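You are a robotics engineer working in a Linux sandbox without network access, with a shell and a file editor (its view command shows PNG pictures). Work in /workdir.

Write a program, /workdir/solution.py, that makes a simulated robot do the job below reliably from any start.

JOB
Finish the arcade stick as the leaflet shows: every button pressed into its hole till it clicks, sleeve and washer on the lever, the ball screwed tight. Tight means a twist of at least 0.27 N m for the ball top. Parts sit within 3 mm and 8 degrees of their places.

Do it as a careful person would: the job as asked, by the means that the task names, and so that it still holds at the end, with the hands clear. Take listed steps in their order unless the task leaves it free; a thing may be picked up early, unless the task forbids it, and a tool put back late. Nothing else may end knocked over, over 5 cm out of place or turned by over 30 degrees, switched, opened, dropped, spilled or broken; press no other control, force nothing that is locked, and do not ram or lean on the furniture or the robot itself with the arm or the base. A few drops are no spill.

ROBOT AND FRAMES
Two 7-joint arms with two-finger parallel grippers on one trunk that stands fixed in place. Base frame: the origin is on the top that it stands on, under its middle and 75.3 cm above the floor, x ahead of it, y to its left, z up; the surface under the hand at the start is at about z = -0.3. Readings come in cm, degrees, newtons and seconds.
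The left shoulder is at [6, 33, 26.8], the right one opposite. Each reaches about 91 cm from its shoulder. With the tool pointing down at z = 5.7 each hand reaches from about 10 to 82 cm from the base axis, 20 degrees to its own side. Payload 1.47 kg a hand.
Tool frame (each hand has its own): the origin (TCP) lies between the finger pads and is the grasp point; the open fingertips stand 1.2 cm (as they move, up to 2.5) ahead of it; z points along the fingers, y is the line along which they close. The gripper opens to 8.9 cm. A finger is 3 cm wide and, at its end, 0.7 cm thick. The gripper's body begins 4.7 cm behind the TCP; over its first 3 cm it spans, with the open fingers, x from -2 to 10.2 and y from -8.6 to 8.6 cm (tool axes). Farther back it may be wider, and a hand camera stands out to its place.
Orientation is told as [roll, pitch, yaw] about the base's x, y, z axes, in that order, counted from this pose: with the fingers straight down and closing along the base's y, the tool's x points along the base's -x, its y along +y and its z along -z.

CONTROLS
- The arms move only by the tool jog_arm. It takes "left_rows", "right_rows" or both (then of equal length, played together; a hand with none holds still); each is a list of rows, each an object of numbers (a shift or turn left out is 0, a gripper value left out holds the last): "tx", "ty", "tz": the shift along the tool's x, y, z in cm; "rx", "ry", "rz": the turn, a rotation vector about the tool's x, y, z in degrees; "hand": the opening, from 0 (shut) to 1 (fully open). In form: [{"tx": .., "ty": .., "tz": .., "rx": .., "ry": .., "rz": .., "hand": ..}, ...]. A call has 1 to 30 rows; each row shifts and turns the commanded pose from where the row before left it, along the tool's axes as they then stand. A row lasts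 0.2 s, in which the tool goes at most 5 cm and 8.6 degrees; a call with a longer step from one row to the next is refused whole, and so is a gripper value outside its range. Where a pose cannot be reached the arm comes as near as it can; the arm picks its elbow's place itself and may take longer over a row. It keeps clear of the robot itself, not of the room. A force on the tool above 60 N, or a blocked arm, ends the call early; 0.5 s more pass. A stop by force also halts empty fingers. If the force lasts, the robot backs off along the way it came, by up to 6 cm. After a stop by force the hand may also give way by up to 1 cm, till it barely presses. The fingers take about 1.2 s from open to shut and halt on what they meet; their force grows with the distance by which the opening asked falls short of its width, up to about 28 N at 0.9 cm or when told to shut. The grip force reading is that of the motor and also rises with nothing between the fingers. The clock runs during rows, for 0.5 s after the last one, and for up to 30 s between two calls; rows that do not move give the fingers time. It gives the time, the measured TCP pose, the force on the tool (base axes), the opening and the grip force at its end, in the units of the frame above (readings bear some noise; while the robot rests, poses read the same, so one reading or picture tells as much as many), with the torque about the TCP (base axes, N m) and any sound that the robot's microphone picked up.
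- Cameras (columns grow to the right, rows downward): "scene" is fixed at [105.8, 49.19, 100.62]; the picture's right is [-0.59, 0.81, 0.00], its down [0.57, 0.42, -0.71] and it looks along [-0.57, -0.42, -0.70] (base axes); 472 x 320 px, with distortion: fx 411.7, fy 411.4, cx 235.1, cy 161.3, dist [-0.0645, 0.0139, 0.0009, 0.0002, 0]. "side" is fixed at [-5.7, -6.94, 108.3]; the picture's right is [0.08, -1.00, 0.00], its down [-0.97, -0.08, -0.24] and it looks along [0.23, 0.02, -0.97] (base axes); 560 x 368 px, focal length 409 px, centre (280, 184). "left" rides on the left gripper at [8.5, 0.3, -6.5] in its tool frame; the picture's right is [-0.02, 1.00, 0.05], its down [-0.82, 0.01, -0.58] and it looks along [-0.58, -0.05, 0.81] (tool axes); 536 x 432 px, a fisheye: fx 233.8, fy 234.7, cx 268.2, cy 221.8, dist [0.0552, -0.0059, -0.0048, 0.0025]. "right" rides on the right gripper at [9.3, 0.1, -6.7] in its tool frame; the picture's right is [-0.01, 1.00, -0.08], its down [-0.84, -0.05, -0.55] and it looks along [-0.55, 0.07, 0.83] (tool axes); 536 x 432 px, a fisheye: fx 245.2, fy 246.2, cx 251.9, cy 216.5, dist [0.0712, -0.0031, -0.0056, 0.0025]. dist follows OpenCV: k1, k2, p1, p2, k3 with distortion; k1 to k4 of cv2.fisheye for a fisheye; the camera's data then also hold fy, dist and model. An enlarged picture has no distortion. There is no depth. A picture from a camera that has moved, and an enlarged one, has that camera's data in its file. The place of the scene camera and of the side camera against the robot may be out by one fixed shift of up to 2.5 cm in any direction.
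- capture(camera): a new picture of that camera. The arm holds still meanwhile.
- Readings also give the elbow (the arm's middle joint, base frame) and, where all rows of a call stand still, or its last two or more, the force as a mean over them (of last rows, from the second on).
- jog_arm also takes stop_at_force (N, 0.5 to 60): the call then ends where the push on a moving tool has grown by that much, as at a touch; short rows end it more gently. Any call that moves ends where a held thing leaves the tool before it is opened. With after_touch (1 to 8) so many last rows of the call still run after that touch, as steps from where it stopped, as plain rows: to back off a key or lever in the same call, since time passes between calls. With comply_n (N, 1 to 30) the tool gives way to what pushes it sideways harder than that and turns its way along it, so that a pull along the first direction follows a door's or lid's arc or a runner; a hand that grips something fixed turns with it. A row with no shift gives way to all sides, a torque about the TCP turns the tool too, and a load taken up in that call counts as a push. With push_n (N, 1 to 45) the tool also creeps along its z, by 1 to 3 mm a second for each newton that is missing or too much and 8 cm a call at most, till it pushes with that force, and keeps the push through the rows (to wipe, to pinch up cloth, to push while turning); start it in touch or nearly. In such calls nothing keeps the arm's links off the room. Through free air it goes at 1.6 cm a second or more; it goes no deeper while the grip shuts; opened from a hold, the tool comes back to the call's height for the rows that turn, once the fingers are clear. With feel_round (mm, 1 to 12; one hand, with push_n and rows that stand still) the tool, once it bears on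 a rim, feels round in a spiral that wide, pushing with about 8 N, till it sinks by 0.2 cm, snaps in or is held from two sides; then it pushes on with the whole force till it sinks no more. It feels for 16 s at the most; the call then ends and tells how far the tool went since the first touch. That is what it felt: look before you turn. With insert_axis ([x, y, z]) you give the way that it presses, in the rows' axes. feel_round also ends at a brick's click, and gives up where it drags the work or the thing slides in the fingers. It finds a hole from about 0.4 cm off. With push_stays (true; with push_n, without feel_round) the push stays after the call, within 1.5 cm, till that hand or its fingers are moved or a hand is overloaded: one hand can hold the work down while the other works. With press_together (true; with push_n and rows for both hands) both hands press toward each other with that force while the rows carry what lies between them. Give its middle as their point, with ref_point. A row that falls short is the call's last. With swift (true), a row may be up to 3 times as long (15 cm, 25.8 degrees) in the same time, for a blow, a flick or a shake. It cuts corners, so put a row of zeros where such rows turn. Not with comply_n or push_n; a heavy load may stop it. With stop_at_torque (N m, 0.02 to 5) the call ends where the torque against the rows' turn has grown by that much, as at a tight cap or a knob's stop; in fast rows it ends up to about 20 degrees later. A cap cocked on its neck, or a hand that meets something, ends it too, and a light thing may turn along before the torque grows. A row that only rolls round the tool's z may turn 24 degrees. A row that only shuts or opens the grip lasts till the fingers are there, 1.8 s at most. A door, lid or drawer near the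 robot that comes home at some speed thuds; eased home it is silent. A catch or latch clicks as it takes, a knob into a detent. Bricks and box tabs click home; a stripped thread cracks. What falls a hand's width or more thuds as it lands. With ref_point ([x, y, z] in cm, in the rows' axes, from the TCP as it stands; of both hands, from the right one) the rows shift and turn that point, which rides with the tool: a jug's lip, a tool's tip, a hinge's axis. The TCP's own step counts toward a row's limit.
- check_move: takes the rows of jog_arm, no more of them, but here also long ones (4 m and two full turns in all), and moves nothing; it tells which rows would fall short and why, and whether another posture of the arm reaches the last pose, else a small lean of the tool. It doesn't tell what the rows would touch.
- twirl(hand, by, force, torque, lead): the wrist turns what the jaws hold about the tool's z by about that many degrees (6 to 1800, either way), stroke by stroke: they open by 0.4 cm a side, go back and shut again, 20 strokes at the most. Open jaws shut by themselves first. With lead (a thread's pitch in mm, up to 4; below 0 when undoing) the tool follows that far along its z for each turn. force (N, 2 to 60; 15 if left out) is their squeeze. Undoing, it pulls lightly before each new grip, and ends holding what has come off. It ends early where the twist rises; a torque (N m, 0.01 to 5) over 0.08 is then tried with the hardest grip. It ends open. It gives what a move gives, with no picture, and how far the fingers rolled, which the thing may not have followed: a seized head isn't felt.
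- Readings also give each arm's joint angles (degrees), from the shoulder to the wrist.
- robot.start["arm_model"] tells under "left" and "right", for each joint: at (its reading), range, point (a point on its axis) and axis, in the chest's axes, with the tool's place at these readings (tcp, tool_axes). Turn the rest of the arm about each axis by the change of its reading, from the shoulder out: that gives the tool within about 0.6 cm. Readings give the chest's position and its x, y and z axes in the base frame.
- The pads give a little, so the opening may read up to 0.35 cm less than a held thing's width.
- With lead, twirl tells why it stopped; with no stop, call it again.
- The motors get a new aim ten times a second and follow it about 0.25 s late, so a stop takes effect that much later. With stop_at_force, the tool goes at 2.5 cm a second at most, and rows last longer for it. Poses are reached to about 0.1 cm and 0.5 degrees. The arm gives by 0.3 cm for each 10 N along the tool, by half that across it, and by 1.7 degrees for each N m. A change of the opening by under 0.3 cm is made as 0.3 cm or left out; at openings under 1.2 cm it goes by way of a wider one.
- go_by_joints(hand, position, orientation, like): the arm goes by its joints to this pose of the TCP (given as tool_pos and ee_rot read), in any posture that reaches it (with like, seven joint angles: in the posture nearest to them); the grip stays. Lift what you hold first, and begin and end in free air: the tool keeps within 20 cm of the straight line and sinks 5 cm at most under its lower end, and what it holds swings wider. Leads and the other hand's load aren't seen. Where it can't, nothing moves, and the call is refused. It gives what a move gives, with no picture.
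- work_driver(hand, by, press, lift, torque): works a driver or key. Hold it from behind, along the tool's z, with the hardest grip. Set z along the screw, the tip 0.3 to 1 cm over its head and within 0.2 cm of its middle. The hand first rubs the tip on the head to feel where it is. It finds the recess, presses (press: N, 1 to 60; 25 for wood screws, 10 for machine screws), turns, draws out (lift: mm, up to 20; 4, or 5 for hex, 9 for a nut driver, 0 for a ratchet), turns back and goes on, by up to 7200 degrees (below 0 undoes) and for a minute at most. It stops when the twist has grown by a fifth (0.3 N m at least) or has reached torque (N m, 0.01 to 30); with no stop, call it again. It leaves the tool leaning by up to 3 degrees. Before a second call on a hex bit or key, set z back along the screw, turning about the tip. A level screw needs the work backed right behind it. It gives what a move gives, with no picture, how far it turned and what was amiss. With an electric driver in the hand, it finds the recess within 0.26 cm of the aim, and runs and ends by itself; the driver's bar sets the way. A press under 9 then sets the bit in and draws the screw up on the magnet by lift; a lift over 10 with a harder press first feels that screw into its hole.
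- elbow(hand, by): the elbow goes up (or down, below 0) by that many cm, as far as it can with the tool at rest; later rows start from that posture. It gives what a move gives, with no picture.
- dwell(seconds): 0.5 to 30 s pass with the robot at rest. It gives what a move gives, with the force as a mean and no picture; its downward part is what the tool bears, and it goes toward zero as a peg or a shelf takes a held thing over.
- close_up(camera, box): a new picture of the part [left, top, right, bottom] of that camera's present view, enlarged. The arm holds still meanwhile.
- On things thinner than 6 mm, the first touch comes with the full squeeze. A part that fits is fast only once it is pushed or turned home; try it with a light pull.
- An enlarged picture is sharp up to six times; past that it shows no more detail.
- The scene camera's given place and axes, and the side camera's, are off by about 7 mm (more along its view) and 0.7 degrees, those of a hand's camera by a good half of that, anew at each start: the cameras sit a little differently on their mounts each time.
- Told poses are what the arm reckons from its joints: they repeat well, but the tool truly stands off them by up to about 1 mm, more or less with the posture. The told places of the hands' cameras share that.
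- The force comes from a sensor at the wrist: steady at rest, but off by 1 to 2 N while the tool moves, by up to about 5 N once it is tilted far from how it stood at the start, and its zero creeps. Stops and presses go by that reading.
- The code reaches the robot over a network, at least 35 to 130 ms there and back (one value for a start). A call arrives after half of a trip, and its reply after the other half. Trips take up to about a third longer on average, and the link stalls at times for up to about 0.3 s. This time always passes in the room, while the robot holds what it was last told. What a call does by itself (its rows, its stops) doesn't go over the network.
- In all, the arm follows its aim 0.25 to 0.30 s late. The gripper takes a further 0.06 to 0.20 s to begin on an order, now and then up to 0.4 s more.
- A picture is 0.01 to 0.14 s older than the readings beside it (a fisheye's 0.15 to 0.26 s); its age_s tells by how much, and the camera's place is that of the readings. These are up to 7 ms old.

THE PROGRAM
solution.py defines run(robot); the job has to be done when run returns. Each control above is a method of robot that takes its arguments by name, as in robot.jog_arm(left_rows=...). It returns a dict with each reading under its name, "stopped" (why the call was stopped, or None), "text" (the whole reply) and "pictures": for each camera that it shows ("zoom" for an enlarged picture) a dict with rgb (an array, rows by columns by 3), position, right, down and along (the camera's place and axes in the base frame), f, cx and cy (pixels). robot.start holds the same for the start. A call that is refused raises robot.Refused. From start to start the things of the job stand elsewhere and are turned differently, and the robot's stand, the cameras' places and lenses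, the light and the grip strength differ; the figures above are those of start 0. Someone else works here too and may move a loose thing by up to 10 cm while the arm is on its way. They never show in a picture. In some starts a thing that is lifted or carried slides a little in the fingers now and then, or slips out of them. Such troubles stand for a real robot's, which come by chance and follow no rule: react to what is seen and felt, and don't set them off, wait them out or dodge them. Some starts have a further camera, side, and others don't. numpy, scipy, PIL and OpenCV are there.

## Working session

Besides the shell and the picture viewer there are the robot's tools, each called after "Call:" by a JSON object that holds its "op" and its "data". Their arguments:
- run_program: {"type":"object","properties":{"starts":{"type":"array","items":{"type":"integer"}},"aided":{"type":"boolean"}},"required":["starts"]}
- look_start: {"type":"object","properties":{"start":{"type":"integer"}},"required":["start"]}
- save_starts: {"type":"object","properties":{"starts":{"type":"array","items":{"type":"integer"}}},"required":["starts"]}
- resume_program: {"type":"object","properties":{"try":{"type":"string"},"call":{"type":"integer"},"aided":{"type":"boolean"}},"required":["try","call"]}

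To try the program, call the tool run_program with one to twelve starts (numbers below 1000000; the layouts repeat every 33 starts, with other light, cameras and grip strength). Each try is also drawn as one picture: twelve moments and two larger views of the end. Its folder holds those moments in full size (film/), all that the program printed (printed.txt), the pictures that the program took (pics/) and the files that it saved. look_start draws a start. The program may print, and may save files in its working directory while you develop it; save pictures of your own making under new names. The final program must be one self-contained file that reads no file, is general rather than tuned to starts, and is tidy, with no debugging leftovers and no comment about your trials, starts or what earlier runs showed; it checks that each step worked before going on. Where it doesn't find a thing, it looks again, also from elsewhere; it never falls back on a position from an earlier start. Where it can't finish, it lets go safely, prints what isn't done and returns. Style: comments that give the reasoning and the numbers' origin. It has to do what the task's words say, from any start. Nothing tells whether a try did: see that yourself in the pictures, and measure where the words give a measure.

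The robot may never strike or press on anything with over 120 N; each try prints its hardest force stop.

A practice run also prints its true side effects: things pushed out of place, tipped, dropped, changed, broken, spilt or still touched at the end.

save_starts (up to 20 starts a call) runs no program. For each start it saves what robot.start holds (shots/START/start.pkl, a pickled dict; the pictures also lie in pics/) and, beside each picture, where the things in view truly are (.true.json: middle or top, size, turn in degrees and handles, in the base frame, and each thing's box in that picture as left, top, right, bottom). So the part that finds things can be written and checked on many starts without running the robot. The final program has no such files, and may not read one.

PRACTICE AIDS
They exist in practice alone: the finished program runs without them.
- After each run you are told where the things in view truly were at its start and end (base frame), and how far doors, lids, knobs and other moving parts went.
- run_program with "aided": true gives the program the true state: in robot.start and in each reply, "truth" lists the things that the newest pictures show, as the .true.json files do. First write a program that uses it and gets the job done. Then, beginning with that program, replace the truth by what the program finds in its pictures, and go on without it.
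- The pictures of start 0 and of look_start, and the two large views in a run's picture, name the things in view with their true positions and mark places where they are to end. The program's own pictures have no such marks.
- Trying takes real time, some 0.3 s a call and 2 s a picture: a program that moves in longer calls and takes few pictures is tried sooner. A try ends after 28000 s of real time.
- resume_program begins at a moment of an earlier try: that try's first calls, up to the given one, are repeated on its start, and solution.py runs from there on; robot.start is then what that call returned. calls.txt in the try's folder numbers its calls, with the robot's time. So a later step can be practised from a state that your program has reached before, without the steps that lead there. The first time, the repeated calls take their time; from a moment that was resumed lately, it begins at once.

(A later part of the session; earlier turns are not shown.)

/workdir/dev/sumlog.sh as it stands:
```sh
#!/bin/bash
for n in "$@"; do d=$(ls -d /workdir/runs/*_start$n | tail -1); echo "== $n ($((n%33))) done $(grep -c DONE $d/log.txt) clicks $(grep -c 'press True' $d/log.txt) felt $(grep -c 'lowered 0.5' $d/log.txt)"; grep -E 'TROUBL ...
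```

```bash
cd /workdir/dev; cat src/k_job.py
```

```text
# ------------------------------------------------------------------------------------ the job

NEAR_FIT = (0.4, 0.25, 0.15, 0.1)  # the reaches of a fit to a picture from close by
BARE_SPOT = np.array([-4.6, 3.0, 0])  # on the panel, between the lever and the holes
PRESSES = (16, 26, 35, 43, 49, 53)  # push fits take up to 42 N; the robot stops itself at 60
TIGHT = 0.36  # N m: a third over the 0.27 that is asked for, as the sensor is a little off


class Job:
    """The steps of the work.  Each checks its outcome and raises Trouble if that is wrong."""

    def __init__(self, robot):
        self.bench = Bench(robot)
        self.arms, self.room, self.case = self.bench.arms, self.bench.room, self.bench.case
        self.planner = Planner(self.bench)
        self.seats = []   # in the order of the leaflet's steps
        self.done = []    # the seats whose parts are in and fast
        self.lost = None  # a part that has gone astray, as it was last seen
        self.holds_taken = collections.Counter()  # for each seat
        self.last_aim = None
        self.leaflet_moved = False

    def prepare(self):
        self.bench.get_ready()
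        for twist in (0, 45, 90):  # a further tour is turned, to see the bench from elsewhere
            try:
                self.bench.survey(twist)
                self.touch_panel()
                break
            except Trouble as trouble:  #dev
                _log('TROUBLE', trouble)  #dev
                if twist == 90:  #dev
                    raise  #dev
            except Trouble:
                if twist == 90:
                    raise
        shapes, colours = self.bench.shapes, self.bench.colours
        for n, row in enumerate(('small', 'upper', 'lower')):
            shape = shapes['large button' if n else 'small button']
            self.seats += [Seat(f'{row} button {i % 4 + 1}', self.case, shape, HOLES[i], colours[i])
                           for i in range(4 * n, 4 * n + 4)]
        for name in ('sleeve', 'washer', 'ball'):
            self.seats.append(Seat(name, self.case, shapes[name], LEVER))
        _dump(self)  #dev

    def touch_panel(self):
        """Each hand views the panel from close by, and touches it to be sure of its height."""
        views, heights = [], []
        for arm in reversed(self.arms):
            aims = self.planner.presses(arm, self.case.at(BARE_SPOT), [0])
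            if not aims:
                continue
            first = nearest(aims)
            side = first.axes[:, 0]
            second = max(aims, key=lambda aim: angle(aim.axes[:, 0], side) - 30 * aim.cost)
            for aim in (first, second):
                self.hover(aim)
                views.append(self.view_case(arm))
                if copy.copy(self.case).refit(views[-1:]) < GOOD_FIT:
                    raise Trouble('the case is no longer where it was seen')
            if arm.feel(second.position - 1.3 * UP - arm.position, 4):
                heights.append(arm.position[2] - fingertip(0))
            self.rise(arm)
        _log('touched', np.array(heights) - self.case.middle[2])  #dev
        if heights and abs(np.mean(heights) - self.case.middle[2]) < 0.7:
            self.bench.recalibrate(views, np.mean(heights))

    def hover(self, aim):
        self.last_aim = aim
        self.room.make_way(aim.arm)
        if not aim.arm.hold:
            aim.arm.set_opening(aim.opening)
        if not is_over(aim, 0.3, 2):
            self.room.travel(aim.arm, aim.joints)

    @staticmethod
    def rise(arm, way=UP):
        arm.glide(arm.position + HOVER * way, pace=0.3, within=1)

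    def reach_down(self, aim):
        """Brings the open fingers down round a part."""
        arm = aim.arm
        arm.set_opening(aim.opening)
        arm.glide(aim.position + (HOVER - 1.5) * aim.way, aim.axes)
        if arm.feel(aim.position - arm.position, 5) and norm(aim.position - arm.position) > 0.3:
            tips = [(0, side * (aim.opening / 2 + 0.3), fingertip(aim.opening)) for side in (1, -1)]
            self.room.add_clutter(arm.position + tips @ arm.axes.T)  # so the next try differs
            self.rise(arm, aim.way)
            raise Trouble('the fingers met something on the way down to it')
        if aim.hold.by_ends:  # it lies in a tight spot, so the fingers take what depth there is
            arm.feel(-0.6 * aim.way, 3, row=0.09)

    # -------------------------------------------------------------------------------- looking

    def view_case(self, arm):
        """A picture of the panel between the fingers and the camera."""
        place = 0.6 * arm.position + 0.4 * Camera(arm).eye
        return self.bench.look(arm, np.append(place[:2], self.case.middle[2]), 9)

    def follow_case(self, arm):
        """Measures the case from close by; False if it isn't about where it was."""
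        before = self.case.middle, self.case.axes
        score = self.case.refit([self.view_case(arm)])
        _log('case', score, self.case.middle - before[0])  #dev
        if score < GOOD_FIT:
            self.case.middle, self.case.axes = before
        return score >= GOOD_FIT

    def check_case(self, arm):
        """Measures the case.  If it has been moved away, finds it anew and gives False."""
        if self.follow_case(arm):
            return True
        self.bench.find_case([self.case.middle[:2]])
        return False

    def check_part(self, arm, part):
        """Measures a loose part from close by."""
        def fit(guess):
            """One picture tells its place and its heading, but hardly its height or its tilt."""
            axes = axes_from(UP, np.cross(UP, guess.axis) + 1e-6)
            return guess.fit([view], NEAR_FIT, (0.5, 0.5, 0.02, 10, 0.4), axes)

        view, shape, seen = self.bench.look(arm, part.middle, 3.2), part.shape, copy.copy(part)
        if fit(seen) < 0.75 or part.tilt > 0:  # it may have rolled a little, or toppled
            axes = [part.axis] if shape.kind == 'ball' else np.vstack([
                turn(np.arange(-30, 31, 10)[:, None] * UP) @ part.axis,
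                directions([0, LYING[shape.kind], 180], 10)])
            base = part.middle - shape.depth(part.axis) * UP
            poses = [Part(shape, base + shape.depth(axis) * UP, axis) for axis in axes]
            shifts = grid(0, np.eye(3), (1.4, 1.4), 0.2)
            guess = max(Spot([view], part.middle).guesses(poses, shifts, 3), key=fit)
            if guess.score > seen.score + 0.03:
                seen = guess
        _log('hover', seen.score, seen.middle - part.middle, 'hue', round(float(angle(seen.seen_colour([view]), part.colour))), _true(seen))  #dev
        # Shadow changes a hue by a few degrees; orange and yellow, the nearest, are 20 apart.
        if seen.score < GOOD_FIT or angle(seen.seen_colour([view]), part.colour) > 17:
            self.room.things.remove(part)
            self.lost = part
            raise Trouble('it is no longer where it was seen')
        part.middle, part.axis = seen.middle, seen.axis
        if shape.kind == 'ball':
            part.find_thread([view])
        self.bench.settle(part)

    def check_grip(self, arm):
        # The fingers were told to shut 1 cm farther than the part lets them, which takes 20 N.
        if arm.opening < arm.hold.width - 0.65 or arm.squeeze < 5:
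            self.lost, arm.hold = arm.load, None
            raise Trouble('it is not in the fingers')

    def check_hold(self, arm):
        """Measures how the part lies in the fingers: as it was taken, unless it clearly slid."""
        self.check_grip(arm)
        taken, part, kind = arm.load, arm.load, arm.hold.shape.kind
        view = self.bench.look(arm, part.middle, 3.2)
        to_beat = part.fit([view], NEAR_FIT, (0.2, 0.05, 0.015, 0.2, 0.2), arm.axes) + 0.08
        _log('hold', part.score, part.into(arm.position, arm.axes).middle - arm.hold.middle, _true(part, arm.axes))  #dev
        # A slide is a few mm and degrees.  Farther off, a mirrored pose or the lever behind it may
        # look alike, so that is searched only if the part is plainly not as it was taken.
        misfit = part.score < 0.5 and kind != 'sleeve'  # which shows poorly in any case
        reach, lean = (1.2, 80) if misfit else (0.45, 16)
        leans = [0] if kind == 'ball' else range(-lean, lean + 1, 8)
        poses = list(map(taken.turned_to, turn(np.outer(leans, arm.axes[:, 1])) @ taken.axis))
        shifts = grid(0, arm.axes[:, ::2], (reach, reach), 0.15)
        for guess in Spot([view], taken.middle).guesses(poses, shifts, 3):
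            guess.fit([view], NEAR_FIT, (0.5, 0.05, 0.5, 2, 15), arm.axes)
            shift, tilt = guess.middle - taken.middle, angle(guess.axis, taken.axis)
            # One picture leaves the distance in doubt, so only a shift across the sight counts.
            slid = norm(across(shift, unit(taken.middle - view.eye))) > 0.25 or tilt > 4 or misfit
            if slid and guess.score > to_beat and norm(shift) < 1.7 * reach and tilt < lean + 6:
                part, to_beat = guess, guess.score
                _log('SLID', part.score, shift @ arm.axes, tilt, _true(part, arm.axes))  #dev
        if part.score > 0.4:  # else it hardly shows between the fingers
            arm.hold = part.into(arm.position, arm.axes)

    def check_thread(self, arm):
        """Holds the ball out to the other hand's camera, and spins it till its thread shows."""
        other = self.arms[arm is self.arms[0]]
        eye = self.case.middle + (0, 8 * arm.side, 28)
        if not self.bench.stand(arm, eye, eye + (0, 30 * other.side, -10)):
            return
        facing = arm.position + 24 * arm.axes[:, 2] + 11 * UP
        if not self.bench.point_camera(other, facing, arm.load.middle):
            return
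        for last in sorted((-135, -45, 45, 135), reverse=bool(arm.joints[6] > 0)):
            joints = np.append(arm.joints[:6], last)
            if self.room.gap(arm, joints[None])[0] > 1:
                self.room.travel(arm, joints)
                ball = arm.load
                view = self.bench.look(other, ball.middle, 3.2)
                if ball.fit([view], NEAR_FIT) > GOOD_FIT and ball.find_thread([view]):
                    _log('SHOWN', ball.score, angle(ball.axis, arm.load.axis), _true(ball))  #dev
                    if angle(ball.axis, arm.load.axis) > 7:  # more than the picture is off
                        arm.hold = arm.hold.turned_to(ball.axis @ arm.axes)
                    return
                _log('SHOWN not', ball.score, _true(ball))  #dev

    def check_seated(self, arms, seat, proud):
        """Measures the part in its seat, where it may stand up to so much over its final height."""
        def fit(part):
            doubts = 0.1, 0.1, 0.3, 5, 5
            return part.fit(views, NEAR_FIT, doubts, floor=self.case.middle[2] - 0.1)

        views = []
        for arm in arms:
            self.follow_case(arm)  # feeling for a hole may drag it along
            views.append(self.bench.look(arm, seat.pose(seat.home).middle, 3.2))
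        home = seat.pose(seat.home)
        part = max((seat.pose(seat.home + rise) for rise in np.arange(0, proud, 0.3)), key=fit)
        off = part.middle - home.middle
        _log('seated', part.score, off, part.tilt, _true(home))  #dev
        # The bare lever is so like its sleeve that it scores up to 0.55, the sleeve 0.75 and more.
        least = 0.65 if seat.shape.kind == 'sleeve' else 0.45
        if (part.score < least or norm(off[:2]) > 0.35 or off[2] > proud or part.tilt > 8
                or seat.shape.kind == 'button' and self.bench.is_hole(part, views)):
            self.lost = home
            raise Trouble('it is not in its place')

    # -------------------------------------------------------------------------------- carrying

    def choose(self, seat):
        """A part that suits the seat, its first pick, and where that takes it."""
        def suits(part):
            if part.shape is not seat.shape or seat.colour is None:
                return part.shape is seat.shape
            # Print and plastic differ in hue, so a part has the nearest of the leaflet's colours.
            colours = np.array([other.colour for other in self.seats if other.shape is seat.shape])
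            return angle(colours[angle(part.colour, colours).argmin()], seat.colour) < 8

        for twist in (0, self.room.random.uniform(20, 70)):
            if twist:
                self.bench.take_stock(twist)
            # One that lies needs more room at the seat, so it goes before the seats fill up.
            for part in sorted(filter(suits, self.bench.parts), key=lambda part: -part.tilt):
                plan = self.planner.plan(part, seat)
                if plan:
                    return part, *plan
                _log('NO PLAN', seat.name, part.middle, part.tilt); _dump(self)  #dev
                if not self.leaflet_moved and self.make_room(part):
                    self.room.things.remove(part)
                    self.lost = part  # it may have leant on the leaflet
                    raise Trouble('it lay too close to the leaflet')
        in_sight = any(map(suits, self.bench.parts))
        raise Trouble('no hand can take it' if in_sight else 'it is not in sight')

    def make_room(self, part):
        """Slides the leaflet back a little, if the part lies right at its foot; True if so."""
        leaflet = self.bench.leaflet
        if leaflet.solids()[0].distance(part.middle) > part.shape.radius + 2:
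            return False
        self.room.clear([Drum(part.middle, UP, 5, 6)])  # stray matches gather in that narrow gap
        out = unit(across(leaflet.axes[:, 2], UP))
        # A push near its middle and low down neither turns nor tips it.  The pads' sides do the
        # pushing, with the camera turned away, and they start 1 cm off the page.
        near = (3 * leaflet.middle + across(part.middle - leaflet.middle, leaflet.axes[:, 2])) / 3
        slope = leaflet.axes[:, 1] / leaflet.axes[2, 1]
        points = [near + slope * (self.room.table + height - near[2]) for height in (3, 6.5)]
        aim = nearest([aim for point in points for arm in self.arms
                       for aim in self.planner.presses(arm, point + 2.3 * out, [0])
                       if angle(aim.axes[:, 0], out) < 25])
        if not aim:
            return False
        arm, self.leaflet_moved = aim.arm, True
        self.hover(aim)
        arm.glide(aim.position, aim.axes, pace=0.3)
        arm.feel(-3.4 * out, 20)  # it goes by about half of the 5 cm that it may be out of place
        _log('NUDGE', arm.name, aim.position, arm.position, arm.force)  #dev
        leaflet.middle = leaflet.middle - out * max((aim.position - arm.position) @ out - 1, 0)
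        arm.glide(aim.position, pace=0.3)
        self.rise(arm)
        self.room.free_shoulders(leaflet, 1.5)  # it may have turned a little
        return True

    def pick_up(self, part, aim):
        """Takes the part; False if, seen from close by, it needs another plan."""
        arm, shape = aim.arm, part.shape
        _log('PICK', shape.name, arm.name, part.middle, part.tilt, 'lam', 180 - aim.hold.tilt, 'cost', aim.cost)  #dev
        for _ in range(3):
            self.hover(aim)
            self.check_part(arm, part)
            aim = nearest(self.planner.places(arm, aim.hold, part, part))
            if not aim or is_over(aim):
                break
        if not (aim and is_over(aim)):
            _log('REPLAN'); _dump(self)  #dev
            self.planner.shunned.append(self.last_aim)
            return False
        self.reach_down(aim)
        self.room.things.remove(part)
        arm.hold = hold = part.into(arm.position, arm.axes)
        # Shutting centres the part between the pads and squares it to them.
        hold.middle[1] = 0
        if aim.hold.by_ends:
            hold.axis = aim.hold.axis
        elif shape.kind != 'ball':
            hold.axis = unit(hold.axis * (1, 0, 1)) * np.sign(hold.axis @ aim.hold.axis)
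        arm.set_opening(hold.width - 1)
        _log('gripped', arm.opening - hold.width, arm.force)  #dev
        self.rise(arm, aim.way)
        self.check_grip(arm)
        if shape.kind == 'washer':  # its peg stays behind
            self.room.add_clutter(part.foot[None])
        return True

    def bring(self, arm, goal):
        """Carries the part over a goal and measures it there; the aim, or None if there is none."""
        measured = False
        for _ in range(5):
            aim = nearest(self.planner.places(arm, arm.hold, goal))
            if not aim or (measured and is_over(aim)):
                return aim
            self.hover(aim)
            self.check_hold(arm)
            measured = isinstance(goal, Part) or self.check_case(arm)
        raise Trouble('the hand does not get it over its goal')

    def put_down(self, arm):
        """Sets the held part down on the mat: upright, else on its side, else as it can."""
        shape = arm.hold.shape
        rests = [arm.rest] * isinstance(arm.rest, Part) + self.planner.rests(shape, 0)
        rests += self.planner.rests(shape, LYING[shape.kind])
        rests.sort(key=lambda rest: rest.tilt > 0)
        rests += self.planner.rests(shape, 180 - arm.hold.tilt)
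        aim = next(filter(None, (self.bring(arm, rest) for rest in rests)), None)
        if not aim:
            raise Trouble('there is no room to put it down')
        _log('PUT', aim.target.middle, aim.target.tilt, aim.cost)  #dev
        arm.glide(aim.position + (HOVER - 1.5) * aim.way, aim.axes)
        if not arm.feel(aim.position + 0.4 * aim.way - arm.position, 5):
            arm.feel(-0.5 * aim.way, 3, row=0.06)
        _log('down', arm.position - aim.position, arm.force)  #dev
        part, arm.hold = arm.load, None
        self.bench.settle(part)
        self.room.things.append(part)
        arm.set_opening(aim.opening)
        self.rise(arm, aim.way)
        self.check_part(arm, part)

    # -------------------------------------------------------------------------------- fitting

    def lower(self, aim, seat):
        """Lowers the part into its seat; False, and back above it, if it doesn't go in."""
        arm = aim.arm
        depth = seat.pose(seat.mouth).middle[2] - aim.target.middle[2]
        enough = min(0.4 * depth, 0.3)  # heights are known to about 0.15 cm
        arm.glide(aim.position + (depth + 1) * UP, aim.axes, pace=0.4)
        # The touch is light: from about 6 N on, a part tilts in the fingers.
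        arm.feel(aim.position - arm.position, 3, row=0.09)
        _log('lowered 0', depth, arm.position - aim.position, arm.force)  #dev
        for _ in range(3):  # the sleeve and the washer have two rims to pass
            if enough < arm.position[2] - aim.position[2] < depth + 0.5:
                arm.jog(REST, push_n=3, feel_round=5, insert_axis=(-UP @ arm.axes).tolist())
                _log('lowered 0.5', depth, arm.position - aim.position, arm.force)  #dev
        self.check_grip(arm)
        # Farther aside than the spiral reaches, it has slipped down beside its seat.
        off = arm.position - aim.position
        if off[2] <= enough and norm(off[:2]) < 0.7:
            return True
        arm.glide(aim.position + HOVER * UP, pace=0.3, within=1)
        return False

    def let_go(self, arm, seat):
        """Leaves the part that has been lowered into its seat, and looks that it stays there."""
        if seat.shape.kind == 'ball':  # start the thread while the ball is held straight
            self.twist(arm)
        self.lost, arm.hold = seat.pose(seat.home), None  # till it has been seen in its seat
        arm.set_opening(2 * seat.shape.radius + 0.5)
        self.rise(arm)
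        self.check_seated([arm], seat, seat.play)
        self.case.filled.append(seat)
        self.lost = None

    def insert(self, seat):
        """Fetches the seat's part and puts it in, in as many holds as that takes."""
        while self.holds_taken[seat] < 15:
            self.holds_taken[seat] += 1
            part, pick, goal = self.choose(seat)
            arm = pick.arm
            arm.rest = part if seat.shape.kind == 'washer' else goal  # it goes back on its peg
            if not self.pick_up(part, pick):
                continue
            # The ball's outline doesn't tell where its thread is, once it has rolled.
            if seat.shape.kind == 'ball' and self.holds_taken[seat] > 1:
                self.check_thread(arm)
            for _ in range(3):
                aim = self.bring(arm, seat)
                if not aim:
                    break
                if self.lower(aim, seat):
                    self.let_go(arm, seat)
                    return
            self.put_down(arm)
            if aim:
                break
        raise Trouble('it does not go in')

    def press(self, seat):
        """Presses a button home with the shut fingers."""
        top = seat.pose(seat.home).middle + seat.shape.height / 2 * UP
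        leans = 0, 10, -10, 20, -20
        aim = nearest([aim for arm in self.arms for aim in self.planner.presses(arm, top, leans)])
        if not aim:
            raise Trouble('no hand can press it')
        arm = aim.arm
        self.hover(aim)
        clicks = arm.readings['clicks']
        arm.glide(aim.position + UP, aim.axes, pace=0.4)
        arm.feel(-2.7 * UP, 8, row=0.2)
        home = aim.position[2] - 0.5
        if arm.position[2] < home - 0.45:  # the panel lies 0.7 under a button's top
            self.rise(arm)
            self.case.filled.remove(seat)
            raise Trouble('it is not in its hole')
        clicked = arm.push(PRESSES, clicks)
        # One that makes no click under the whole force, yet lies level with the rest, was home.
        level = arm.position[2] < home + 0.2
        _log('press', clicked, arm.position[2] - home, angle(arm.axes[:, 2], -UP), arm.force)  #dev
        self.rise(arm)
        if not (clicked or level):
            self.check_case(arm)
            raise Trouble('it did not click home')

    @staticmethod
    def twist(arm):
        """Turns the ball between the fingers by three strokes, or till it is tight; True if so.

        Over more strokes than that, the elbow wanders off its place.
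        """
        axes = arm.axes
        for stroke in range(3):
            if stroke:
                arm.glide(arm.position, axes)
            # The lever's M6 thread has a lead of 1 mm.
            stop = arm.call('twirl', hand=arm.name, by=STROKE, torque=TIGHT, lead=1.0)
            _log('twirl', stop, arm.readings.get('fingers rolled'), arm.readings.get('strokes'), arm.position, arm.joints.round())  #dev
            if stop:
                return 'torque' in stop
        return False

    def screw(self, seat):
        """Screws the ball down till it is tight."""
        hold = min(holds(seat.shape), key=lambda item: item[0] - item[1].tilt)[1]
        for _ in range(6):  # twice as many strokes as the thread's four to five turns need
            for _ in range(2):  # the second time from the case as it was measured
                aim = nearest([aim for arm in self.arms
                               for aim in self.planner.places(arm, hold, seat)])
                if not aim:
                    raise Trouble('no hand can turn it')
                self.hover(aim)
                self.check_case(aim.arm)
            arm = aim.arm
            self.reach_down(aim._replace(position=aim.position - 0.15 * UP))
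            tight = self.twist(arm)
            arm.set_opening(aim.opening)
            self.rise(arm)
            self.check_seated([arm], seat, 0.3 if tight else seat.play)
            if tight:
                return
        raise Trouble('it did not get tight')

    def finish(self, seat):
        if seat not in self.case.filled:
            self.insert(seat)
        if seat.shape.kind == 'button':
            self.press(seat)
        if seat.shape.kind == 'ball':
            self.screw(seat)
        self.done.append(seat)
        _log('DONE', seat.name, self.arms[0].readings['time_s'])  #dev

    # -------------------------------------------------------------------------------- the whole

    def empty_hands(self):
        """After trouble: lifts the hands clear, and puts down what they still hold."""
        for arm in self.arms:
            if arm.hold:
                arm.call('dwell', seconds=1.0)  # time for the fingers to shut if the part is gone
                with contextlib.suppress(Trouble):
                    self.check_grip(arm)
            if self.room.gap(arm, arm.joints[None])[0] < 0:
                self.rise(arm)
            if arm.hold:
                self.put_down(arm)

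    def recover(self, seat):
        """After trouble: looks whether the seat has its part after all, else where that is."""
        self.empty_hands()
        lost, place = self.lost, seat.pose(seat.home).middle
        elsewhere = lost and (lost.shape is not seat.shape or norm((lost.middle - place)[:2]) > 1)
        if not elsewhere:
            if seat in self.case.filled:
                self.case.filled.remove(seat)
            with contextlib.suppress(Trouble):
                self.check_seated(self.bench.go_round(place, 20, 0), seat, seat.play)
                self.case.filled.append(seat)
                lost = None
        self.lost = None
        if lost:
            self.bench.search(lost)

    def work(self):
        """Takes the steps in their order.  A seat that gives trouble is tried up to six times."""
        for seat in self.seats:
            for tries in range(1, 7):
                try:
                    if tries > 1:
                        self.recover(seat)
                    self.finish(seat)
                    break
                except Trouble as trouble:
                    _log('TROUBLE', seat.name, trouble); _dump(self)  #dev
                    if tries == 6:
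                        raise Trouble(f'{seat.name}: {trouble}') from trouble
                    if self.last_aim and (tries > 1 or not self.lost):  # one loss may be chance
                        self.planner.shunned.append(self.last_aim)
            self.planner.shunned.clear()

    def run(self):
        try:
            self.prepare()
            self.work()
            print('The arcade stick is finished.')
        except (Trouble, self.bench.robot.Refused) as trouble:
            left = [seat.name for seat in self.seats if seat not in self.done]
            print(f"Stopped at {trouble}.  Not done: {', '.join(left) or 'all of it'}.")
        for ending in (self.empty_hands, self.room.make_way):
            with contextlib.suppress(Trouble):
                ending()


def run(robot):
    Job(robot).run()
```

```bash
cd /workdir/dev; N=40 ./sumlog.sh 3011; tail -60 ../runs/031_start3011/log.txt | cut -c1-200
```

```text
== 3011 (8) done 11 clicks 11 felt 5
[149] CLOSER large button [15.13, -49.49, 1.22] 0.61
[158] CLOSER ball [60.87, -26.87, 2.21] 0.56
[167] CLOSER sleeve [66.99, -22.67, 0.56] 0.5
[302] SLID 0.79 [-0.03, 0.01, 0.54] 2.56 
[302] SLID 0.82 [-0.02, 0.01, 0.53] 2.46 
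[323] REPLAN
[335] PUT [56.12, -1.63, 1.69] 84.0 0.16
[352] PUT [56.12, -1.63, 1.46] 0.0 11.53
[561] TROUBLE lower button 4 it is no longer where it was seen
[574] TROUBLE lower button 4 it is no longer where it was seen
[593]   < jog_arm 1018.6  ["right hand out of reach, approached as far as the arm can: row 2 (row 2: the arm would meet the robot's body; sh
[593] TROUBLE lower button 4 the right hand fell 3.7 cm short of its aim
[595]   < jog_arm 1021.2  ["right hand out of reach, approached as far as the arm can: row 1 (row 1: the arm would meet the robot's body; sh
[595] TROUBLE lower button 4 the right hand fell 5.0 cm short of its aim
[597]   < jog_arm 1023.8  ["right hand out of reach, approached as far as the arm can: row 1 (row 1: the arm would meet the robot's body; sh
[597] TROUBLE lower button 4 the right hand fell 5.0 cm short of its aim
[599]   < jog_arm 1026.3  ["right hand out of reach, approached as far as the arm can: row 1 (row 1: the arm would meet the robot's body; sh
[599] TROUBLE lower button 4 the right hand fell 5.0 cm short of its aim
[601]   < jog_arm 1028.9  ["right hand out of reach, approached as far as the arm can: row 1 (row 1: the arm would meet the robot's body; sh
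[602] REFUSED go_by_joints it found no way there; nothing moved
[605] real 1793.28 cpu 226.8
[474] PICK large button right [29.39, -50.29, 1.67] 0.0 lam 0.0 cost 1.55
[478] hover 0.91 [-0.01, -0.09, -0.02] hue 1 
[481] gripped 0.02 [-0.9, 0.5, 0.3]
[485] hold 0.89 [-0.06, -0.04, -0.02] 
[486] case 0.88 [0.01, -0.27, -0.0]
[488] lowered 0 0.71 [0.03, 0.01, -0.07] [-0.4, 0.6, 0.3]
[491] case 0.82 [0.02, -0.01, -0.01]
[492] seated 0.97 [-0.08, 0.09, 0.34] 0.66 
[498] push 16 [-1.01, 4.05, 14.9] [-0.0, 0.19, -0.8] [45.61, -28.13, 8.15] 40
[499] push 26 [-0.46, 5.3, 22.9] [-0.02, 0.39, -1.35] [45.56, -28.17, 8.04] 40
[500] press True 0.34 0.45 [-0.6, 0.3, 0.1]
[501] DONE lower button 1 857.6
[501] PICK large button right [56.03, -1.67, 1.46] 0.0 lam 0.0 cost 0.0
[505] hover 0.87 [0.02, 0.1, 0.01] hue 3 
[508] gripped 0.02 [-0.6, 0.3, 0.5]
[512] hold 0.91 [0.02, -0.04, 0.01] 
[513] case 0.85 [-0.05, -0.02, 0.01]
[515] lowered 0 0.71 [-0.04, -0.02, -0.1] [-0.5, 0.5, 0.1]
[518] case 0.84 [0.0, 0.0, 0.01]
[519] seated 0.96 [-0.01, 0.04, 0.3] 0.65 
[525] push 16 [0.37, 5.13, 15.1] [0.0, 0.19, -0.8] [46.22, -24.5, 8.18] 41
[526] push 26 [0.45, 6.96, 24.4] [0.01, 0.4, -1.34] [46.21, -24.5, 8.16] 41
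[527] push 35 [1.1, 5.7, 31.1] [0.01, 0.63, -1.87] [46.15, -24.52, 8.04] 41
[528] press True 0.33 0.1 [-0.8, 0.4, 0.1]
[529] DONE lower button 2 903.3
[529] PICK large button right [73.25, -11.57, 0.7] 0.0 lam 7.5 cost 0.76
[533] hover 0.89 [-0.01, 0.03, -0.02] hue 3 
[536] gripped -0.02 [-0.8, 0.3, 0.3]
[540] hold 0.87 [0.13, -0.01, 0.01] 
[541] case 0.89 [0.05, 0.15, 0.0]
[543] lowered 0 0.71 [-0.06, 0.04, 0.85] [-1.0, 0.6, 0.0]
[544] lowered 0.5 0.71 [-0.07, 0.03, -0.28] [-0.6, 0.6, 1.2]
[547] case 0.85 [0.01, -0.06, 0.01]
[548] seated 0.98 [-0.08, 0.04, 0.29] 0.5 
[553] push 16 [0.04, 3.52, 14.1] [0.0, 0.19, -0.8] [48.05, -21.41, 8.14] 44
[554] push 26 [-0.1, 6.04, 23.8] [0.0, 0.39, -1.39] [48.0, -21.42, 8.05] 44
[555] press True 0.31 0.2 [-0.5, 0.3, -0.1]
[556] DONE lower button 3 952.4
[556] PICK large button right [15.15, -38.67, 0.7] 0.0 lam 30.0 cost 7.11
[561] hover 0.46 [-0.22, 0.19, 0.0] hue 6 
[561] TROUBLE lower button 4 it is no longer where it was seen
[571] found 0 large button [15.14, -38.73, 0.7] 0.0 0.72 0.72 [30.0, 83.0, 34.0]
[571] PICK large button right [15.14, -38.73, 0.7] 0.0 lam 30.0 cost 7.11
[574] hover 0.41 [-0.15, 0.16, 0.0] hue 7 
[574] TROUBLE lower button 4 it is no longer where it was seen
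[584] found 0 large button [15.16, -38.75, 0.7] 0.0 0.74 0.74 [29.0, 81.0, 33.0]
[584] PICK large button right [15.16, -38.75, 0.7] 0.0 lam 30.0 cost 10.22
[587] hover 0.56 [-0.12, 0.07, 0.0] hue 7 
[592] gripped 0.02 [-0.3, 0.5, 0.5]
[593]   < jog_arm 1018.6  ["right hand out of reach, approached as far as the arm can: row 2 (row 2: the arm would meet the robot's body; short by 1.2 cm and 0.0 degrees)"]
[593] TROUBLE lower button 4 the right hand fell 3.7 cm short of its aim
[595]   < jog_arm 1021.2  ["right hand out of reach, approached as far as the arm can: row 1 (row 1: the arm would meet the robot's body; short by 1.3 cm and 0.0 degrees)"]
[595] TROUBLE lower button 4 the right hand fell 5.0 cm short of its aim
[597]   < jog_arm 1023.8  ["right hand out of reach, approached as far as the arm can: row 1 (row 1: the arm would meet the robot's body; short by 1.3 cm and 0.0 degrees)"]
[597] TROUBLE lower button 4 the right hand fell 5.0 cm short of its aim
[599]   < jog_arm 1026.3  ["right hand out of reach, approached as far as the arm can: row 1 (row 1: the arm would meet the robot's body; short by 1.3 cm and 0.0 degrees)"]
[599] TROUBLE lower button 4 the right hand fell 5.0 cm short of its aim
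[601]   < jog_arm 1028.9  ["right hand out of reach, approached as far as the arm can: row 1 (row 1: the arm would meet the robot's body; short by 1.3 cm and 0.0 degrees)"]
[602] REFUSED go_by_joints it found no way there; nothing moved
[605] real 1793.28 cpu 226.8
```

```bash
cd /workdir/dev; cat src/h_room.py src/b_arm.py
```

```text
# ------------------------------------------------------------------------------------ free space

HEADROOM = 29  # the leaflet, 27 high, is the tallest thing on the bench


class Box:
    def __init__(self, middle, axes, half):
        self.middle, self.axes, self.half = np.array(middle), axes, np.array(half)

    def distance(self, points):
        over = np.abs((points - self.middle) @ self.axes) - self.half
        return norm(np.maximum(over, 0)) + np.minimum(over.max(axis=-1), 0)


class Drum:
    def __init__(self, middle, axis, radius, height):
        self.middle, self.axis, self.half = np.array(middle), axis, np.array([radius, height / 2])

    def distance(self, points):
        offset = points - self.middle
        along = offset @ self.axis
        out = np.sqrt(np.maximum(np.einsum('...i,...i', offset, offset) - along * along, 0))
        a, b = out - self.half[0], np.abs(along) - self.half[1]
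        return np.hypot(np.maximum(a, 0), np.maximum(b, 0)) + np.minimum(np.maximum(a, b), 0)


class Room:
    """What stands in the arms' way, and ways round it."""

    def __init__(self, arms):
        self.arms = arms
        self.table = 0.0
        # The robot's own stand: a pole between the arms and a plate under each.
        self.fixtures = [Drum((-3, 0, 50), UP, 3.5, 100), Drum((2, 0, 4), UP, 7, 10)]
        self.fixtures += [Box(arm.shoulder * (1, 1, 0) - UP, np.eye(3), (8.3, 8.3, 1))
                          for arm in arms]
        self.things = []   # whatever has solids(): the mat, the case, the leaflet and the parts
        self.clutter = None  # points on everything else, once the bench has been seen
        self.random = np.random.default_rng(0)

    def add_clutter(self, points):
        """Takes whatever the points lie on to be solid right down to the table."""
        columns = np.vstack([points - drop * UP for drop in np.arange(0, HEADROOM, 1.5)])
        known = [] if self.clutter is None else [self.clutter.data]
        self.clutter = cKDTree(np.vstack([columns[columns[:, 2] > self.table], *known]))

    def clear(self, solids):
        """Forgets the points on these solids, which matching spreads up to 1.5 cm round them."""
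        points = self.clutter.data
        away = np.min([solid.distance(points) for solid in solids], axis=0)
        self.clutter = cKDTree(points[away > 1.7])

    def add(self, thing):
        self.clear(thing.solids())
        self.things.append(thing)

    def distance(self, points, skip=(), floor=True):
        """How far the points are from the nearest thing; exact up to 10 cm."""
        nearest = points[..., 2] - self.table if floor else np.full(points.shape[:-1], 10.0)
        low, high = points.reshape(-1, 3).min(axis=0), points.reshape(-1, 3).max(axis=0)
        solids = [s for thing in self.things if thing not in skip for s in thing.solids()]
        for solid in self.fixtures + solids:
            if norm(solid.middle - np.clip(solid.middle, low, high)) < norm(solid.half) + 10:
                nearest = np.minimum(nearest, solid.distance(points))
        if self.clutter is not None:
            nearest = np.minimum(nearest, self.clutter.query(points, distance_upper_bound=10)[0])
        return nearest

    def gaps(self, arm, joints, hand, skip=()):
        """For each posture: the gap of each ball of the hand, and the least gap of the arm.

        Things in skip are left out, and an arm in it counts as parked.
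        """
        position, axes = arm.forward(joints)
        links = arm.arm_balls(joints)
        middles = np.concatenate([position[:, None] + rotate(axes[:, None], hand[:, :3]), links], 1)
        radii, count = np.append(hand[:, 3], ARM_BALLS[:, 4]), len(hand)
        gaps = np.full(middles.shape[:2], 10.0)
        for some in (slice(count), slice(count + ROOT.start, None)):
            gaps[:, some] = self.distance(middles[:, some], skip) - radii[some]
        gaps[:, count:][:, ROOT] *= 3  # it moves a third as far as the elbow, and needs less margin
        if self.clutter is None:
            gaps[:, :count] = np.minimum(gaps, middles[..., 2] - radii - HEADROOM)[:, :count]
        # The robot stops short of itself, so 1.5 cm more is kept from its own parts.
        link = np.append(np.full(count, 7), ARM_BALLS[:, 0])
        others = [(link >= 3, ball[:3], ball[3]) for other in self.arms if other is not arm
                  for ball in other.balls(other in skip) if ball[3] > 1.35]
        own = [(link >= max(ball[0] + 3, 5), links[:, i, None], ball[4])
               for i, ball in enumerate(ARM_BALLS) if ball[0] <= 4]
        for some, middle, radius in others + own:
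            apart = norm(middles[:, some] - middle) - radii[some] - radius - 1.5
            gaps[:, some] = np.minimum(gaps[:, some], apart)
        # The robot picks the elbow's place itself, so the arm's links are given 1 cm of doubt.
        return gaps[:, :count], gaps[:, count:].min(axis=1) - 1

    def gap(self, arm, joints):
        """The least gap of the arm, the hand and its load in each posture of a way."""
        hand = arm.hand_balls(arm.opening)
        if arm.hold:
            shape = arm.hold.shape
            hand = np.vstack([hand, [*arm.hold.middle, np.hypot(shape.radii, shape.heights).max()]])
        of_hand, of_arm = self.gaps(arm, joints, hand)
        # Someone may have moved a part, so the table counts as 2.5 cm higher everywhere.
        position, axes = arm.forward(joints)
        over = position[:, 2:] + axes[:, 2] @ hand[:, :3].T - hand[:, 3] - self.table - 2.5
        return np.minimum(np.minimum(of_hand, over).min(axis=1), of_arm)

    def free_shoulders(self, leaflet, doubt):
        """Lets each joint 1 turn as far as it can without the housing meeting the leaflet."""
        firsts = np.arange(-120, 121, 2.0)
        for arm in self.arms:
            balls = arm.arm_balls(firsts[:, None] * np.eye(7)[0])[:, HOUSING]
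            gaps = leaflet.solids()[0].distance(balls) - ARM_BALLS[HOUSING, 4] - doubt
            # Where it can't get past, it stays 1 cm away, on the side where it is.
            barred = firsts[(gaps < 1) & (gaps.min() < 0)]
            arm.sweep = firsts[[0, -1]]
            if len(barred) and arm.joints[0] > barred.min():
                arm.sweep[0] = barred.max()
            elif len(barred):
                arm.sweep[1] = barred.min()
            # On a far reach the upper arm sinks onto a near leaflet, unless the housing turns back.
            arm.swivels = [0, 28] if gaps.min() < 5 else [0]
            _log('sweep', arm.name, arm.joints[0], arm.sweep, gaps.min(), firsts[gaps.argmin()])  #dev

    def waypoints(self, arm, start, goal):
        """Postures to go by: over both ends and between them, and some scattered round those."""
        position, axes = arm.forward(np.linspace(start, goal, 5))
        rises = np.array([3, 7, 13, 21, 31])[:, None, None] * UP
        position = (position + rises).reshape(-1, 3)
        axes = np.tile(axes, (len(rises), 1, 1))
        level = axes_from(-UP, axes[..., 1])
        scatter = self.random.normal(0, (8, 8, 2), (2,) + position.shape)
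        joints, slack = arm.inverse(np.vstack([position, *(position + scatter)]),
                                    np.vstack([axes, axes, level]))
        joints = joints[slack > 8]
        return joints[self.gap(arm, joints) > 1] if len(joints) else joints

    def route(self, arm, goal):
        """The postures to pass, each straight in the joints from the last, or None."""
        start = arm.joints
        ends = np.array([start, goal])
        end_places, end_gaps = arm.forward(ends)[0], self.gap(arm, ends)

        def free(a, b):
            joints = np.linspace(a, b, int(np.max(np.abs(b - a) / (2, 2, 3, 2, 4, 4, 7))) + 2)
            # 2 cm is kept from everything, except that the ends may lie in tighter spots.
            away = norm(arm.forward(joints)[0][:, None] - end_places)
            wanted = np.minimum((end_gaps - 0.2 + 0.15 * away).min(axis=1), 2)
            return np.all(self.gap(arm, joints) >= wanted)

        if free(start, goal):
            return [goal]
        nodes = np.vstack([ends, self.waypoints(arm, start, goal)])
        cost = np.abs((nodes[:, None] - nodes) * (1, 1, 1, 1, 1, 1, 0.5)).max(axis=2) + 15
        if arm.hold:  # what is carried low has no far way to fall
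            height = arm.forward(nodes)[0][:, 2] - self.table
            cost *= np.maximum(height[:, None] + height, 1)
        cost[0, 1] = cost[1, 0] = 0
        checked = set()
        while True:  # take the cheapest path, strike out its first blocked leg, and try again
            towards = dijkstra(cost, indices=1, return_predecessors=True)[1]
            if towards[0] < 0:
                return None
            path = [0]
            while path[-1] != 1:
                a, b = path[-1], towards[path[-1]]
                if (a, b) not in checked and not free(nodes[a], nodes[b]):
                    cost[a, b] = cost[b, a] = 0
                    break
                checked.add((a, b))
                path.append(b)
            else:
                return list(nodes[path[1:]])

    def travel(self, arm, goal):
        """Takes the arm to a posture, by its joints unless that is near."""
        route = self.route(arm, goal) or self.route(arm, goal)  # its waypoints are drawn anew
        if route is None:
            raise Trouble(f'no free way for the {arm.name} arm')
        for posture in route:
            if posture is not route[-1] or np.abs(posture - arm.joints).max() > 12:
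                arm.swing(posture)
        arm.glide(*arm.forward(goal))

    def make_way(self, arm=None):
        """Parks the arms, all but the given one."""
        for other in self.arms:
            if other is not arm and norm(other.position - other.forward(other.parked)[0]) > 2:
                self.travel(other, other.parked)
# ------------------------------------------------------------------------------------ the arms

FULL_OPENING = 8.9
ROW_SHIFT, ROW_TURN = 4.5, 8.0  # a little under the 5 cm and 8.6 degrees that a row may take
REST = [{'tz': 0.0}] * 2        # the arm lags by 0.3 s; two idle rows let it settle fully

# The right arm as balls (link, x, y, z, radius), from the shoulder with all joints at zero,
# measured on pictures of the robot.  The left arm is its mirror image.  The back of the upper arm
# has 2 cm to spare, as it swings over the leaflet's corner, which the cameras see poorly.
ARM_BALLS = np.array([
    (0, 0, 0, -26, 6.6), (0, 0, 0, -21, 5.8), (0, 0, 0, -16, 5.6),
    (1, 0, 0, -11, 5.4), (1, 0, 0, -6, 5.4), (1, 0, 1, -1, 5.4), (1, 0, 5, 0, 5),
    (2, 0, 8, 0, 5), (2, 0, 7, 5.5, 5.8), (2, 0, 5.5, 9, 5.8), (2, -2, 5.5, 9.5, 5.8),
    (2, 0, 3, 13, 5.7), (2, 0, 0, 18, 5), (3, 1, 0, 23, 5), (3, 5, 0, 29, 5),
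    (4, 5, -8, 29, 5), (4, 2, -7, 35, 5), (4, -1.5, -3, 41, 4.6), (4, -2.5, 0, 46, 4.4),
    (5, -2.5, -3, 51, 4.4), (5, -2.5, -7, 57, 4), (5, -2.5, -7, 63.5, 4.6),
    (6, -2.5, 0, 63.5, 4.8), (6, -6, 0, 63.5, 4), (6, -10.1, 0, 64, 4.6), (6, -10.1, 0, 69, 4.2)])
HOUSING, ROOT = 7, slice(8, 12)  # the balls of the shoulder's housing and of the upper arm's root


def fingertip(opening):
    """How far the fingertips stand ahead of the TCP: they swing back as they open."""
    return np.interp(opening, [3.1, 4.9, 6.7, FULL_OPENING], [2.45, 2.28, 1.94, 1.2])


def finger_balls(opening):
    """The pads (3.2 wide, 4 long, 0.6 thick) and the ribs behind them, as balls in tool axes."""
    y, tip = opening / 2, fingertip(opening)
    one = [(x, y + 0.3, tip - back, 0.33)
           for x in (-1.25, -0.42, 0.42, 1.25) for back in (0.33, 1.2, 2.3, 3.6)]
    one += [(0, y + 0.65, tip - back, 0.8) for back in (1.5, 2.6, 3.8)]
    return np.vstack([one, np.array(one) * (1, -1, 1, 1)])


FINGERS = len(finger_balls(0))


class Trouble(Exception):
    """A step did not work out; the message says what was seen or felt."""


class Arm:
    """One arm: its readings, its shape and kinematics, and its plain moves."""

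    def __init__(self, robot, name, readings):
        self.robot, self.name, self.readings = robot, name, readings
        self.side = 1 if name == 'left' else -1
        self.lens_fix = np.zeros(6)  # the camera's true shift and turn against its told place
        self.hold = None  # the part in the fingers, posed in the tool's frame
        self.rest = None  # where that part is to be put down if it can't be fitted, if planned

        model = robot.start['arm_model'][name]
        chest_axes, chest = np.array(readings['chest axes']), np.array(readings['chest position'])
        self.limits = np.array(model['range'])
        self.points = np.array(model['point']) @ chest_axes + chest
        self.shafts = unit(np.array(model['axis']) @ chest_axes)
        # Turn the told model back to all joints at zero, where the arm points straight up.
        turns, shifts = self.links(-np.array(model['at']))
        self.points = rotate(turns[:7], self.points) + shifts[:7]
        self.shafts = rotate(turns[:7], self.shafts)
        self.zero_tcp = turns[7] @ (model['tcp'] @ chest_axes + chest) + shifts[7]
        self.zero_axes = turns[7] @ (model['tool_axes'] @ chest_axes).T
        self.shoulder = self.points[0]
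        # Joint 1 swings the shoulder's housing about, and the leaflet may stand within its sweep.
        # So it keeps to this range, which is widened once the leaflet has been seen.
        self.sweep = self.joints[[0, 0]]
        self.swivels = [0]  # the elbow's places that are worth trying; see inverse
        self.asked = self.joints  # the posture that was last asked for

        self.optics = robot.capture(camera=name)['pictures'][name]
        self.eye = (self.optics['position'] - self.position) @ self.axes
        self.eye_axes = np.array([self.optics[k] for k in ('right', 'down', 'along')]) @ self.axes
        # The free view runs from the picture's top to the fingertips; gaze is its middle.
        top = turn(53 * self.optics['cy'] / self.optics['fy'] * self.eye_axes[0]) @ self.eye_axes[2]
        self.gaze = unit(top + unit(fingertip(FULL_OPENING) * UP + (1.6, 0, 0) - self.eye))

    @property
    def position(self):
        return np.array(self.readings[self.name + '_tool_pos'])

    @property
    def axes(self):
        told = Rotation.from_euler('xyz', self.readings[self.name + '_ee_rot'], degrees=True)
        return told.as_matrix() @ FINGERS_DOWN

    @property
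    def joints(self):
        return np.array(self.readings[self.name + '_joint angles'])

    @property
    def opening(self):
        return self.readings[self.name + '_grip_width']

    @property
    def squeeze(self):
        return self.readings[self.name + '_gripper_force']

    @property
    def force(self):
        return np.array(self.readings[self.name + '_wrist_force'])

    @property
    def load(self):
        """The part in the fingers, posed in the base frame."""
        return self.hold.out_of(self.position, self.axes)

    @property
    def parked(self):
        """The posture that is folded up high and to its own side, out of the other arm's way."""
        first = np.clip(-65, *self.sweep)
        return np.array([first, -20, -65 - first, 55, 0, 130, 0])

    def links(self, joints):
        """The turn and shift of links 0 to 7 for one posture or for an array of them."""
        turns = [np.broadcast_to(np.eye(3), joints.shape[:-1] + (3, 3))]
        shifts = [np.zeros(joints.shape[:-1] + (3,))]
        for i, (point, shaft) in enumerate(zip(self.points, self.shafts)):
            own = turn(joints[..., i, None] * shaft)
            shifts.append(shifts[-1] + rotate(turns[-1], point - own @ point))
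            turns.append(turns[-1] @ own)
        return np.stack(turns, axis=-3), np.stack(shifts, axis=-2)

    def forward(self, joints):
        turns, shifts = self.links(joints)
        last = turns[..., 7, :, :]
        return last @ self.zero_tcp + shifts[..., 7, :], last @ self.zero_axes

    def inverse(self, position, axes, swivel=0):
        """Elbow-up postures for tool poses, and how far they are from any limit.

        Joint 1 points at the wrist, or swivel degrees inwards of it, as far as its sweep allows;
        joint 3 makes up the rest.  The slack is in degrees, and below zero where a pose is out of
        reach.  The last joint's axis passes beside the wrist, on the side that the forearm points
        to, so the wrist's place and the forearm's direction are found from each other in turn.
        """
        def swung(radians, start, towards):
            return np.cos(radians)[..., None] * start + np.sin(radians)[..., None] * towards

        position, z = np.broadcast_arrays(position, axes[..., 2])
        upper, fore, hand = np.diff([*self.points[[0, 3, 5]], self.zero_tcp], axis=0)
        a, b, signs = norm(upper), norm(fore), np.sign(self.shafts.sum(axis=1))
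        aside = unit(across(position - self.shoulder, z))
        for _ in range(25):
            wrist = position - self.shoulder - hand[2] * z + hand[0] * aside
            span = np.clip(norm(wrist), abs(a - b) + 0.1, a + b - 0.1)
            at_shoulder = np.arccos((a * a + span * span - b * b) / (2 * a * span))
            at_wrist = np.arccos((b * b + span * span - a * a) / (2 * b * span))
            off_axis = at_shoulder + np.arctan2(upper[0], upper[2])  # of the wrist, from joint 3
            bend = off_axis + at_wrist - np.arctan2(fore[0], fore[2])
            first = signs[0] * angle_about(UP, heading(0), wrist) + swivel
            first = signs[0] * np.clip(first, *self.sweep)
            out, left = heading(first), heading(first + 90)
            third = np.arcsin(np.clip(dot(wrist, left) / (span * np.sin(off_axis)), -1, 1))
            lift = (np.arctan2(dot(wrist, out), wrist[..., 2])
                    - np.arctan2(np.sin(off_axis) * np.cos(third), np.cos(off_axis)))
            along, ahead = swung(lift, UP, out), swung(third, swung(lift, out, -UP), left)
            forearm = swung(bend, along, ahead)
            aside = unit(aside + unit(across(forearm, z)))
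        hinge = unit(np.cross(forearm, z))
        joints = signs * np.stack([
            first, *np.degrees([lift, third, bend]),
            angle_about(forearm, np.cross(along, ahead), hinge), angle(forearm, z),
            angle_about(z, hinge, axes @ self.zero_axes[1])], axis=-1)
        slack = np.minimum(joints - self.limits[:, 0], self.limits[:, 1] - joints).min(axis=-1)
        # A stretched elbow or wrist is singular, so these count as limits too.
        slack = np.min([slack, np.degrees(at_shoulder + at_wrist) - 12, angle(forearm, z) - 12,
                        80 - np.abs(joints[..., 2])], axis=0)
        reached = norm(self.forward(joints)[0] - position) < 0.3
        return joints, np.where(reached, slack, -1.0)

    def hand_balls(self, opening):
        """The fingers, their knuckles, the body and the camera, as balls in tool axes."""
        out = np.interp(opening, [0, 3.6, FULL_OPENING], [3.9, 5.6, 7.4])
        back = np.interp(opening, [0, 3.6, FULL_OPENING], [-4.3, -4.9, -6.8])
        root = np.array([0, opening / 2 + 1.0, fingertip(opening) - 4.9, 1.3])
        knuckle, hinge = np.array([0, out, back, 1.4]), np.array([0, 3.6, -9, 1.5])
        one = np.vstack([np.linspace(root, knuckle, 4), np.linspace(knuckle, hinge, 3)[1:],
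                         (root + (0, 1.3, -6, 1.5)) / 2,
                         (0.4, 2.8, -7.2, 2.8), (0, 2, -11, 3.7), (0, 1.5, -14, 3.9)])
        camera = np.append(self.eye - 1.3 * self.eye_axes[2], 2.1)
        middle = [(0.4, 0, -7, 2.7), (0, 0, -17, 5.2), (-4.2, 0, -9.5, 2), (-4.2, 0, -11, 2),
                  (4.5, 0, -11.3, 1.4), (6.6, 0, -10, 1.4), camera]
        return np.vstack([finger_balls(opening), one, one * (1, -1, 1, 1), middle])

    def arm_balls(self, joints):
        """The middles of ARM_BALLS in these postures."""
        turns, shifts = self.links(joints)
        link = ARM_BALLS[:, 0].astype(int)
        at_zero = self.shoulder + ARM_BALLS[:, 1:4] * (1, -self.side, 1)
        return rotate(turns[..., link, :, :], at_zero) + shifts[..., link, :]

    def balls(self, parked=False):
        """The whole arm and hand, as they stand now or when parked."""
        hand, joints = self.hand_balls(self.opening), self.parked if parked else self.joints
        position, axes = self.forward(joints) if parked else (self.position, self.axes)
        return np.vstack([np.c_[self.arm_balls(joints), ARM_BALLS[:, 4]],
                          np.c_[position + hand[:, :3] @ axes.T, hand[:, 3]]])

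    def call(self, control, **arguments):
        """Works a control; gives the reason why it stopped, if it did."""
        reply = getattr(self.robot, control)(**arguments)
        self.readings.update(reply)
        self.readings['clicks'] += bool(re.search('heard:.*(snap|click)', reply['text']))
        return reply['stopped']

    def jog(self, rows, **options):
        """Plays rows, 30 to a call; True if they were stopped.  Unasked for, that is trouble."""
        for first in range(0, len(rows), 30):
            stop = self.call('jog_arm', **{self.name + '_rows': rows[first:first + 30]}, **options)
            if stop and not options:
                raise Trouble(f'the {self.name} arm stopped: {stop}')
            if stop:
                return True
        return False

    def rows(self, shift, pace, twist=np.zeros(3)):
        """Rows for a straight shift, with an even turn about the tool's axes."""
        count = int(max(norm(shift) / ROW_SHIFT, norm(twist) / ROW_TURN) / pace) + 1
        steps = [np.append(shift @ self.axes @ turn(twist * row / count), twist) / count
                 for row in range(count)]
        return [dict(zip(('tx', 'ty', 'tz', 'rx', 'ry', 'rz'), step.tolist())) for step in steps]

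    def glide(self, position, axes=None, pace=1.0, within=0.3):
        """Moves straight through free air.  Rows are relative, so what is left over is made up."""
        axes = self.axes if axes is None else axes
        for _ in range(3):
            twist = turn_vector(self.axes.T @ axes)
            self.jog(self.rows(position - self.position, pace, twist) + REST)
            miss = norm(self.position - position)
            if miss > 3 or (miss < within and norm(turn_vector(axes.T @ self.axes)) < 1):
                break
        if miss > within:
            raise Trouble(f'the {self.name} hand fell {miss:.1f} cm short of its aim')

    def swing(self, joints, splits=3):
        """Goes by the joints to a posture."""
        self.asked = joints
        position, axes = self.forward(joints)
        told = Rotation.from_matrix(axes @ FINGERS_DOWN).as_euler('xyz', degrees=True)
        try:
            stop = self.call('go_by_joints', hand=self.name, position=position.tolist(),
                             orientation=told.tolist(), like=joints.tolist())
            if stop:
                raise Trouble(f'the {self.name} arm stopped: {stop}')
        except self.robot.Refused:  # the way bends too far from a straight line; a half bends less
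            for posture in ((self.joints + joints) / 2, joints):
                if splits:
                    self.swing(posture, splits - 1)
                else:
                    self.glide(*self.forward(posture))

    def feel(self, shift, force, row=0.3):
        """Shifts slowly till the push has grown by force; True if it touched something."""
        return self.jog(self.rows(shift, row / ROW_SHIFT), stop_at_force=force)

    def push(self, forces, clicks):
        """Presses straight down ever harder, till more than so many clicks were heard; True if so.

        The arm yields in its joints, by about 0.05 cm a newton upwards and 0.012 outwards.  That
        would shove the work along, so the aim goes inwards as much, and gives way to what is left.
        """
        idle, total = self.force, np.zeros(3)
        inward = unit(across(self.shoulder - self.position, UP))
        for force in forces:
            load = self.force - idle
            shift = (force - load[2]) * (0.012 * inward - 0.05 * UP) + 0.015 * across(load, UP)
            try:
                self.jog(self.rows(shift, 0.06))
            except Trouble:  # far out, the arm yields so much under 40 N that it counts as blocked
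                if self.readings['clicks'] == clicks:
                    raise
                return True
            total += shift
            _log('push', force, (self.force - idle) @ axes_from(UP, inward), total @ axes_from(UP, inward), self.position, round(norm(across(self.shoulder - self.position, UP))))  #dev
            if self.readings['clicks'] > clicks:
                break
        self.jog(self.rows(-total, 0.15))
        return self.readings['clicks'] > clicks

    def set_opening(self, opening):
        if abs(opening - self.opening) > 0.3:  # smaller changes aren't made as asked
            self.jog([{'hand': float(np.clip(opening / FULL_OPENING, 0, 1))}])
```

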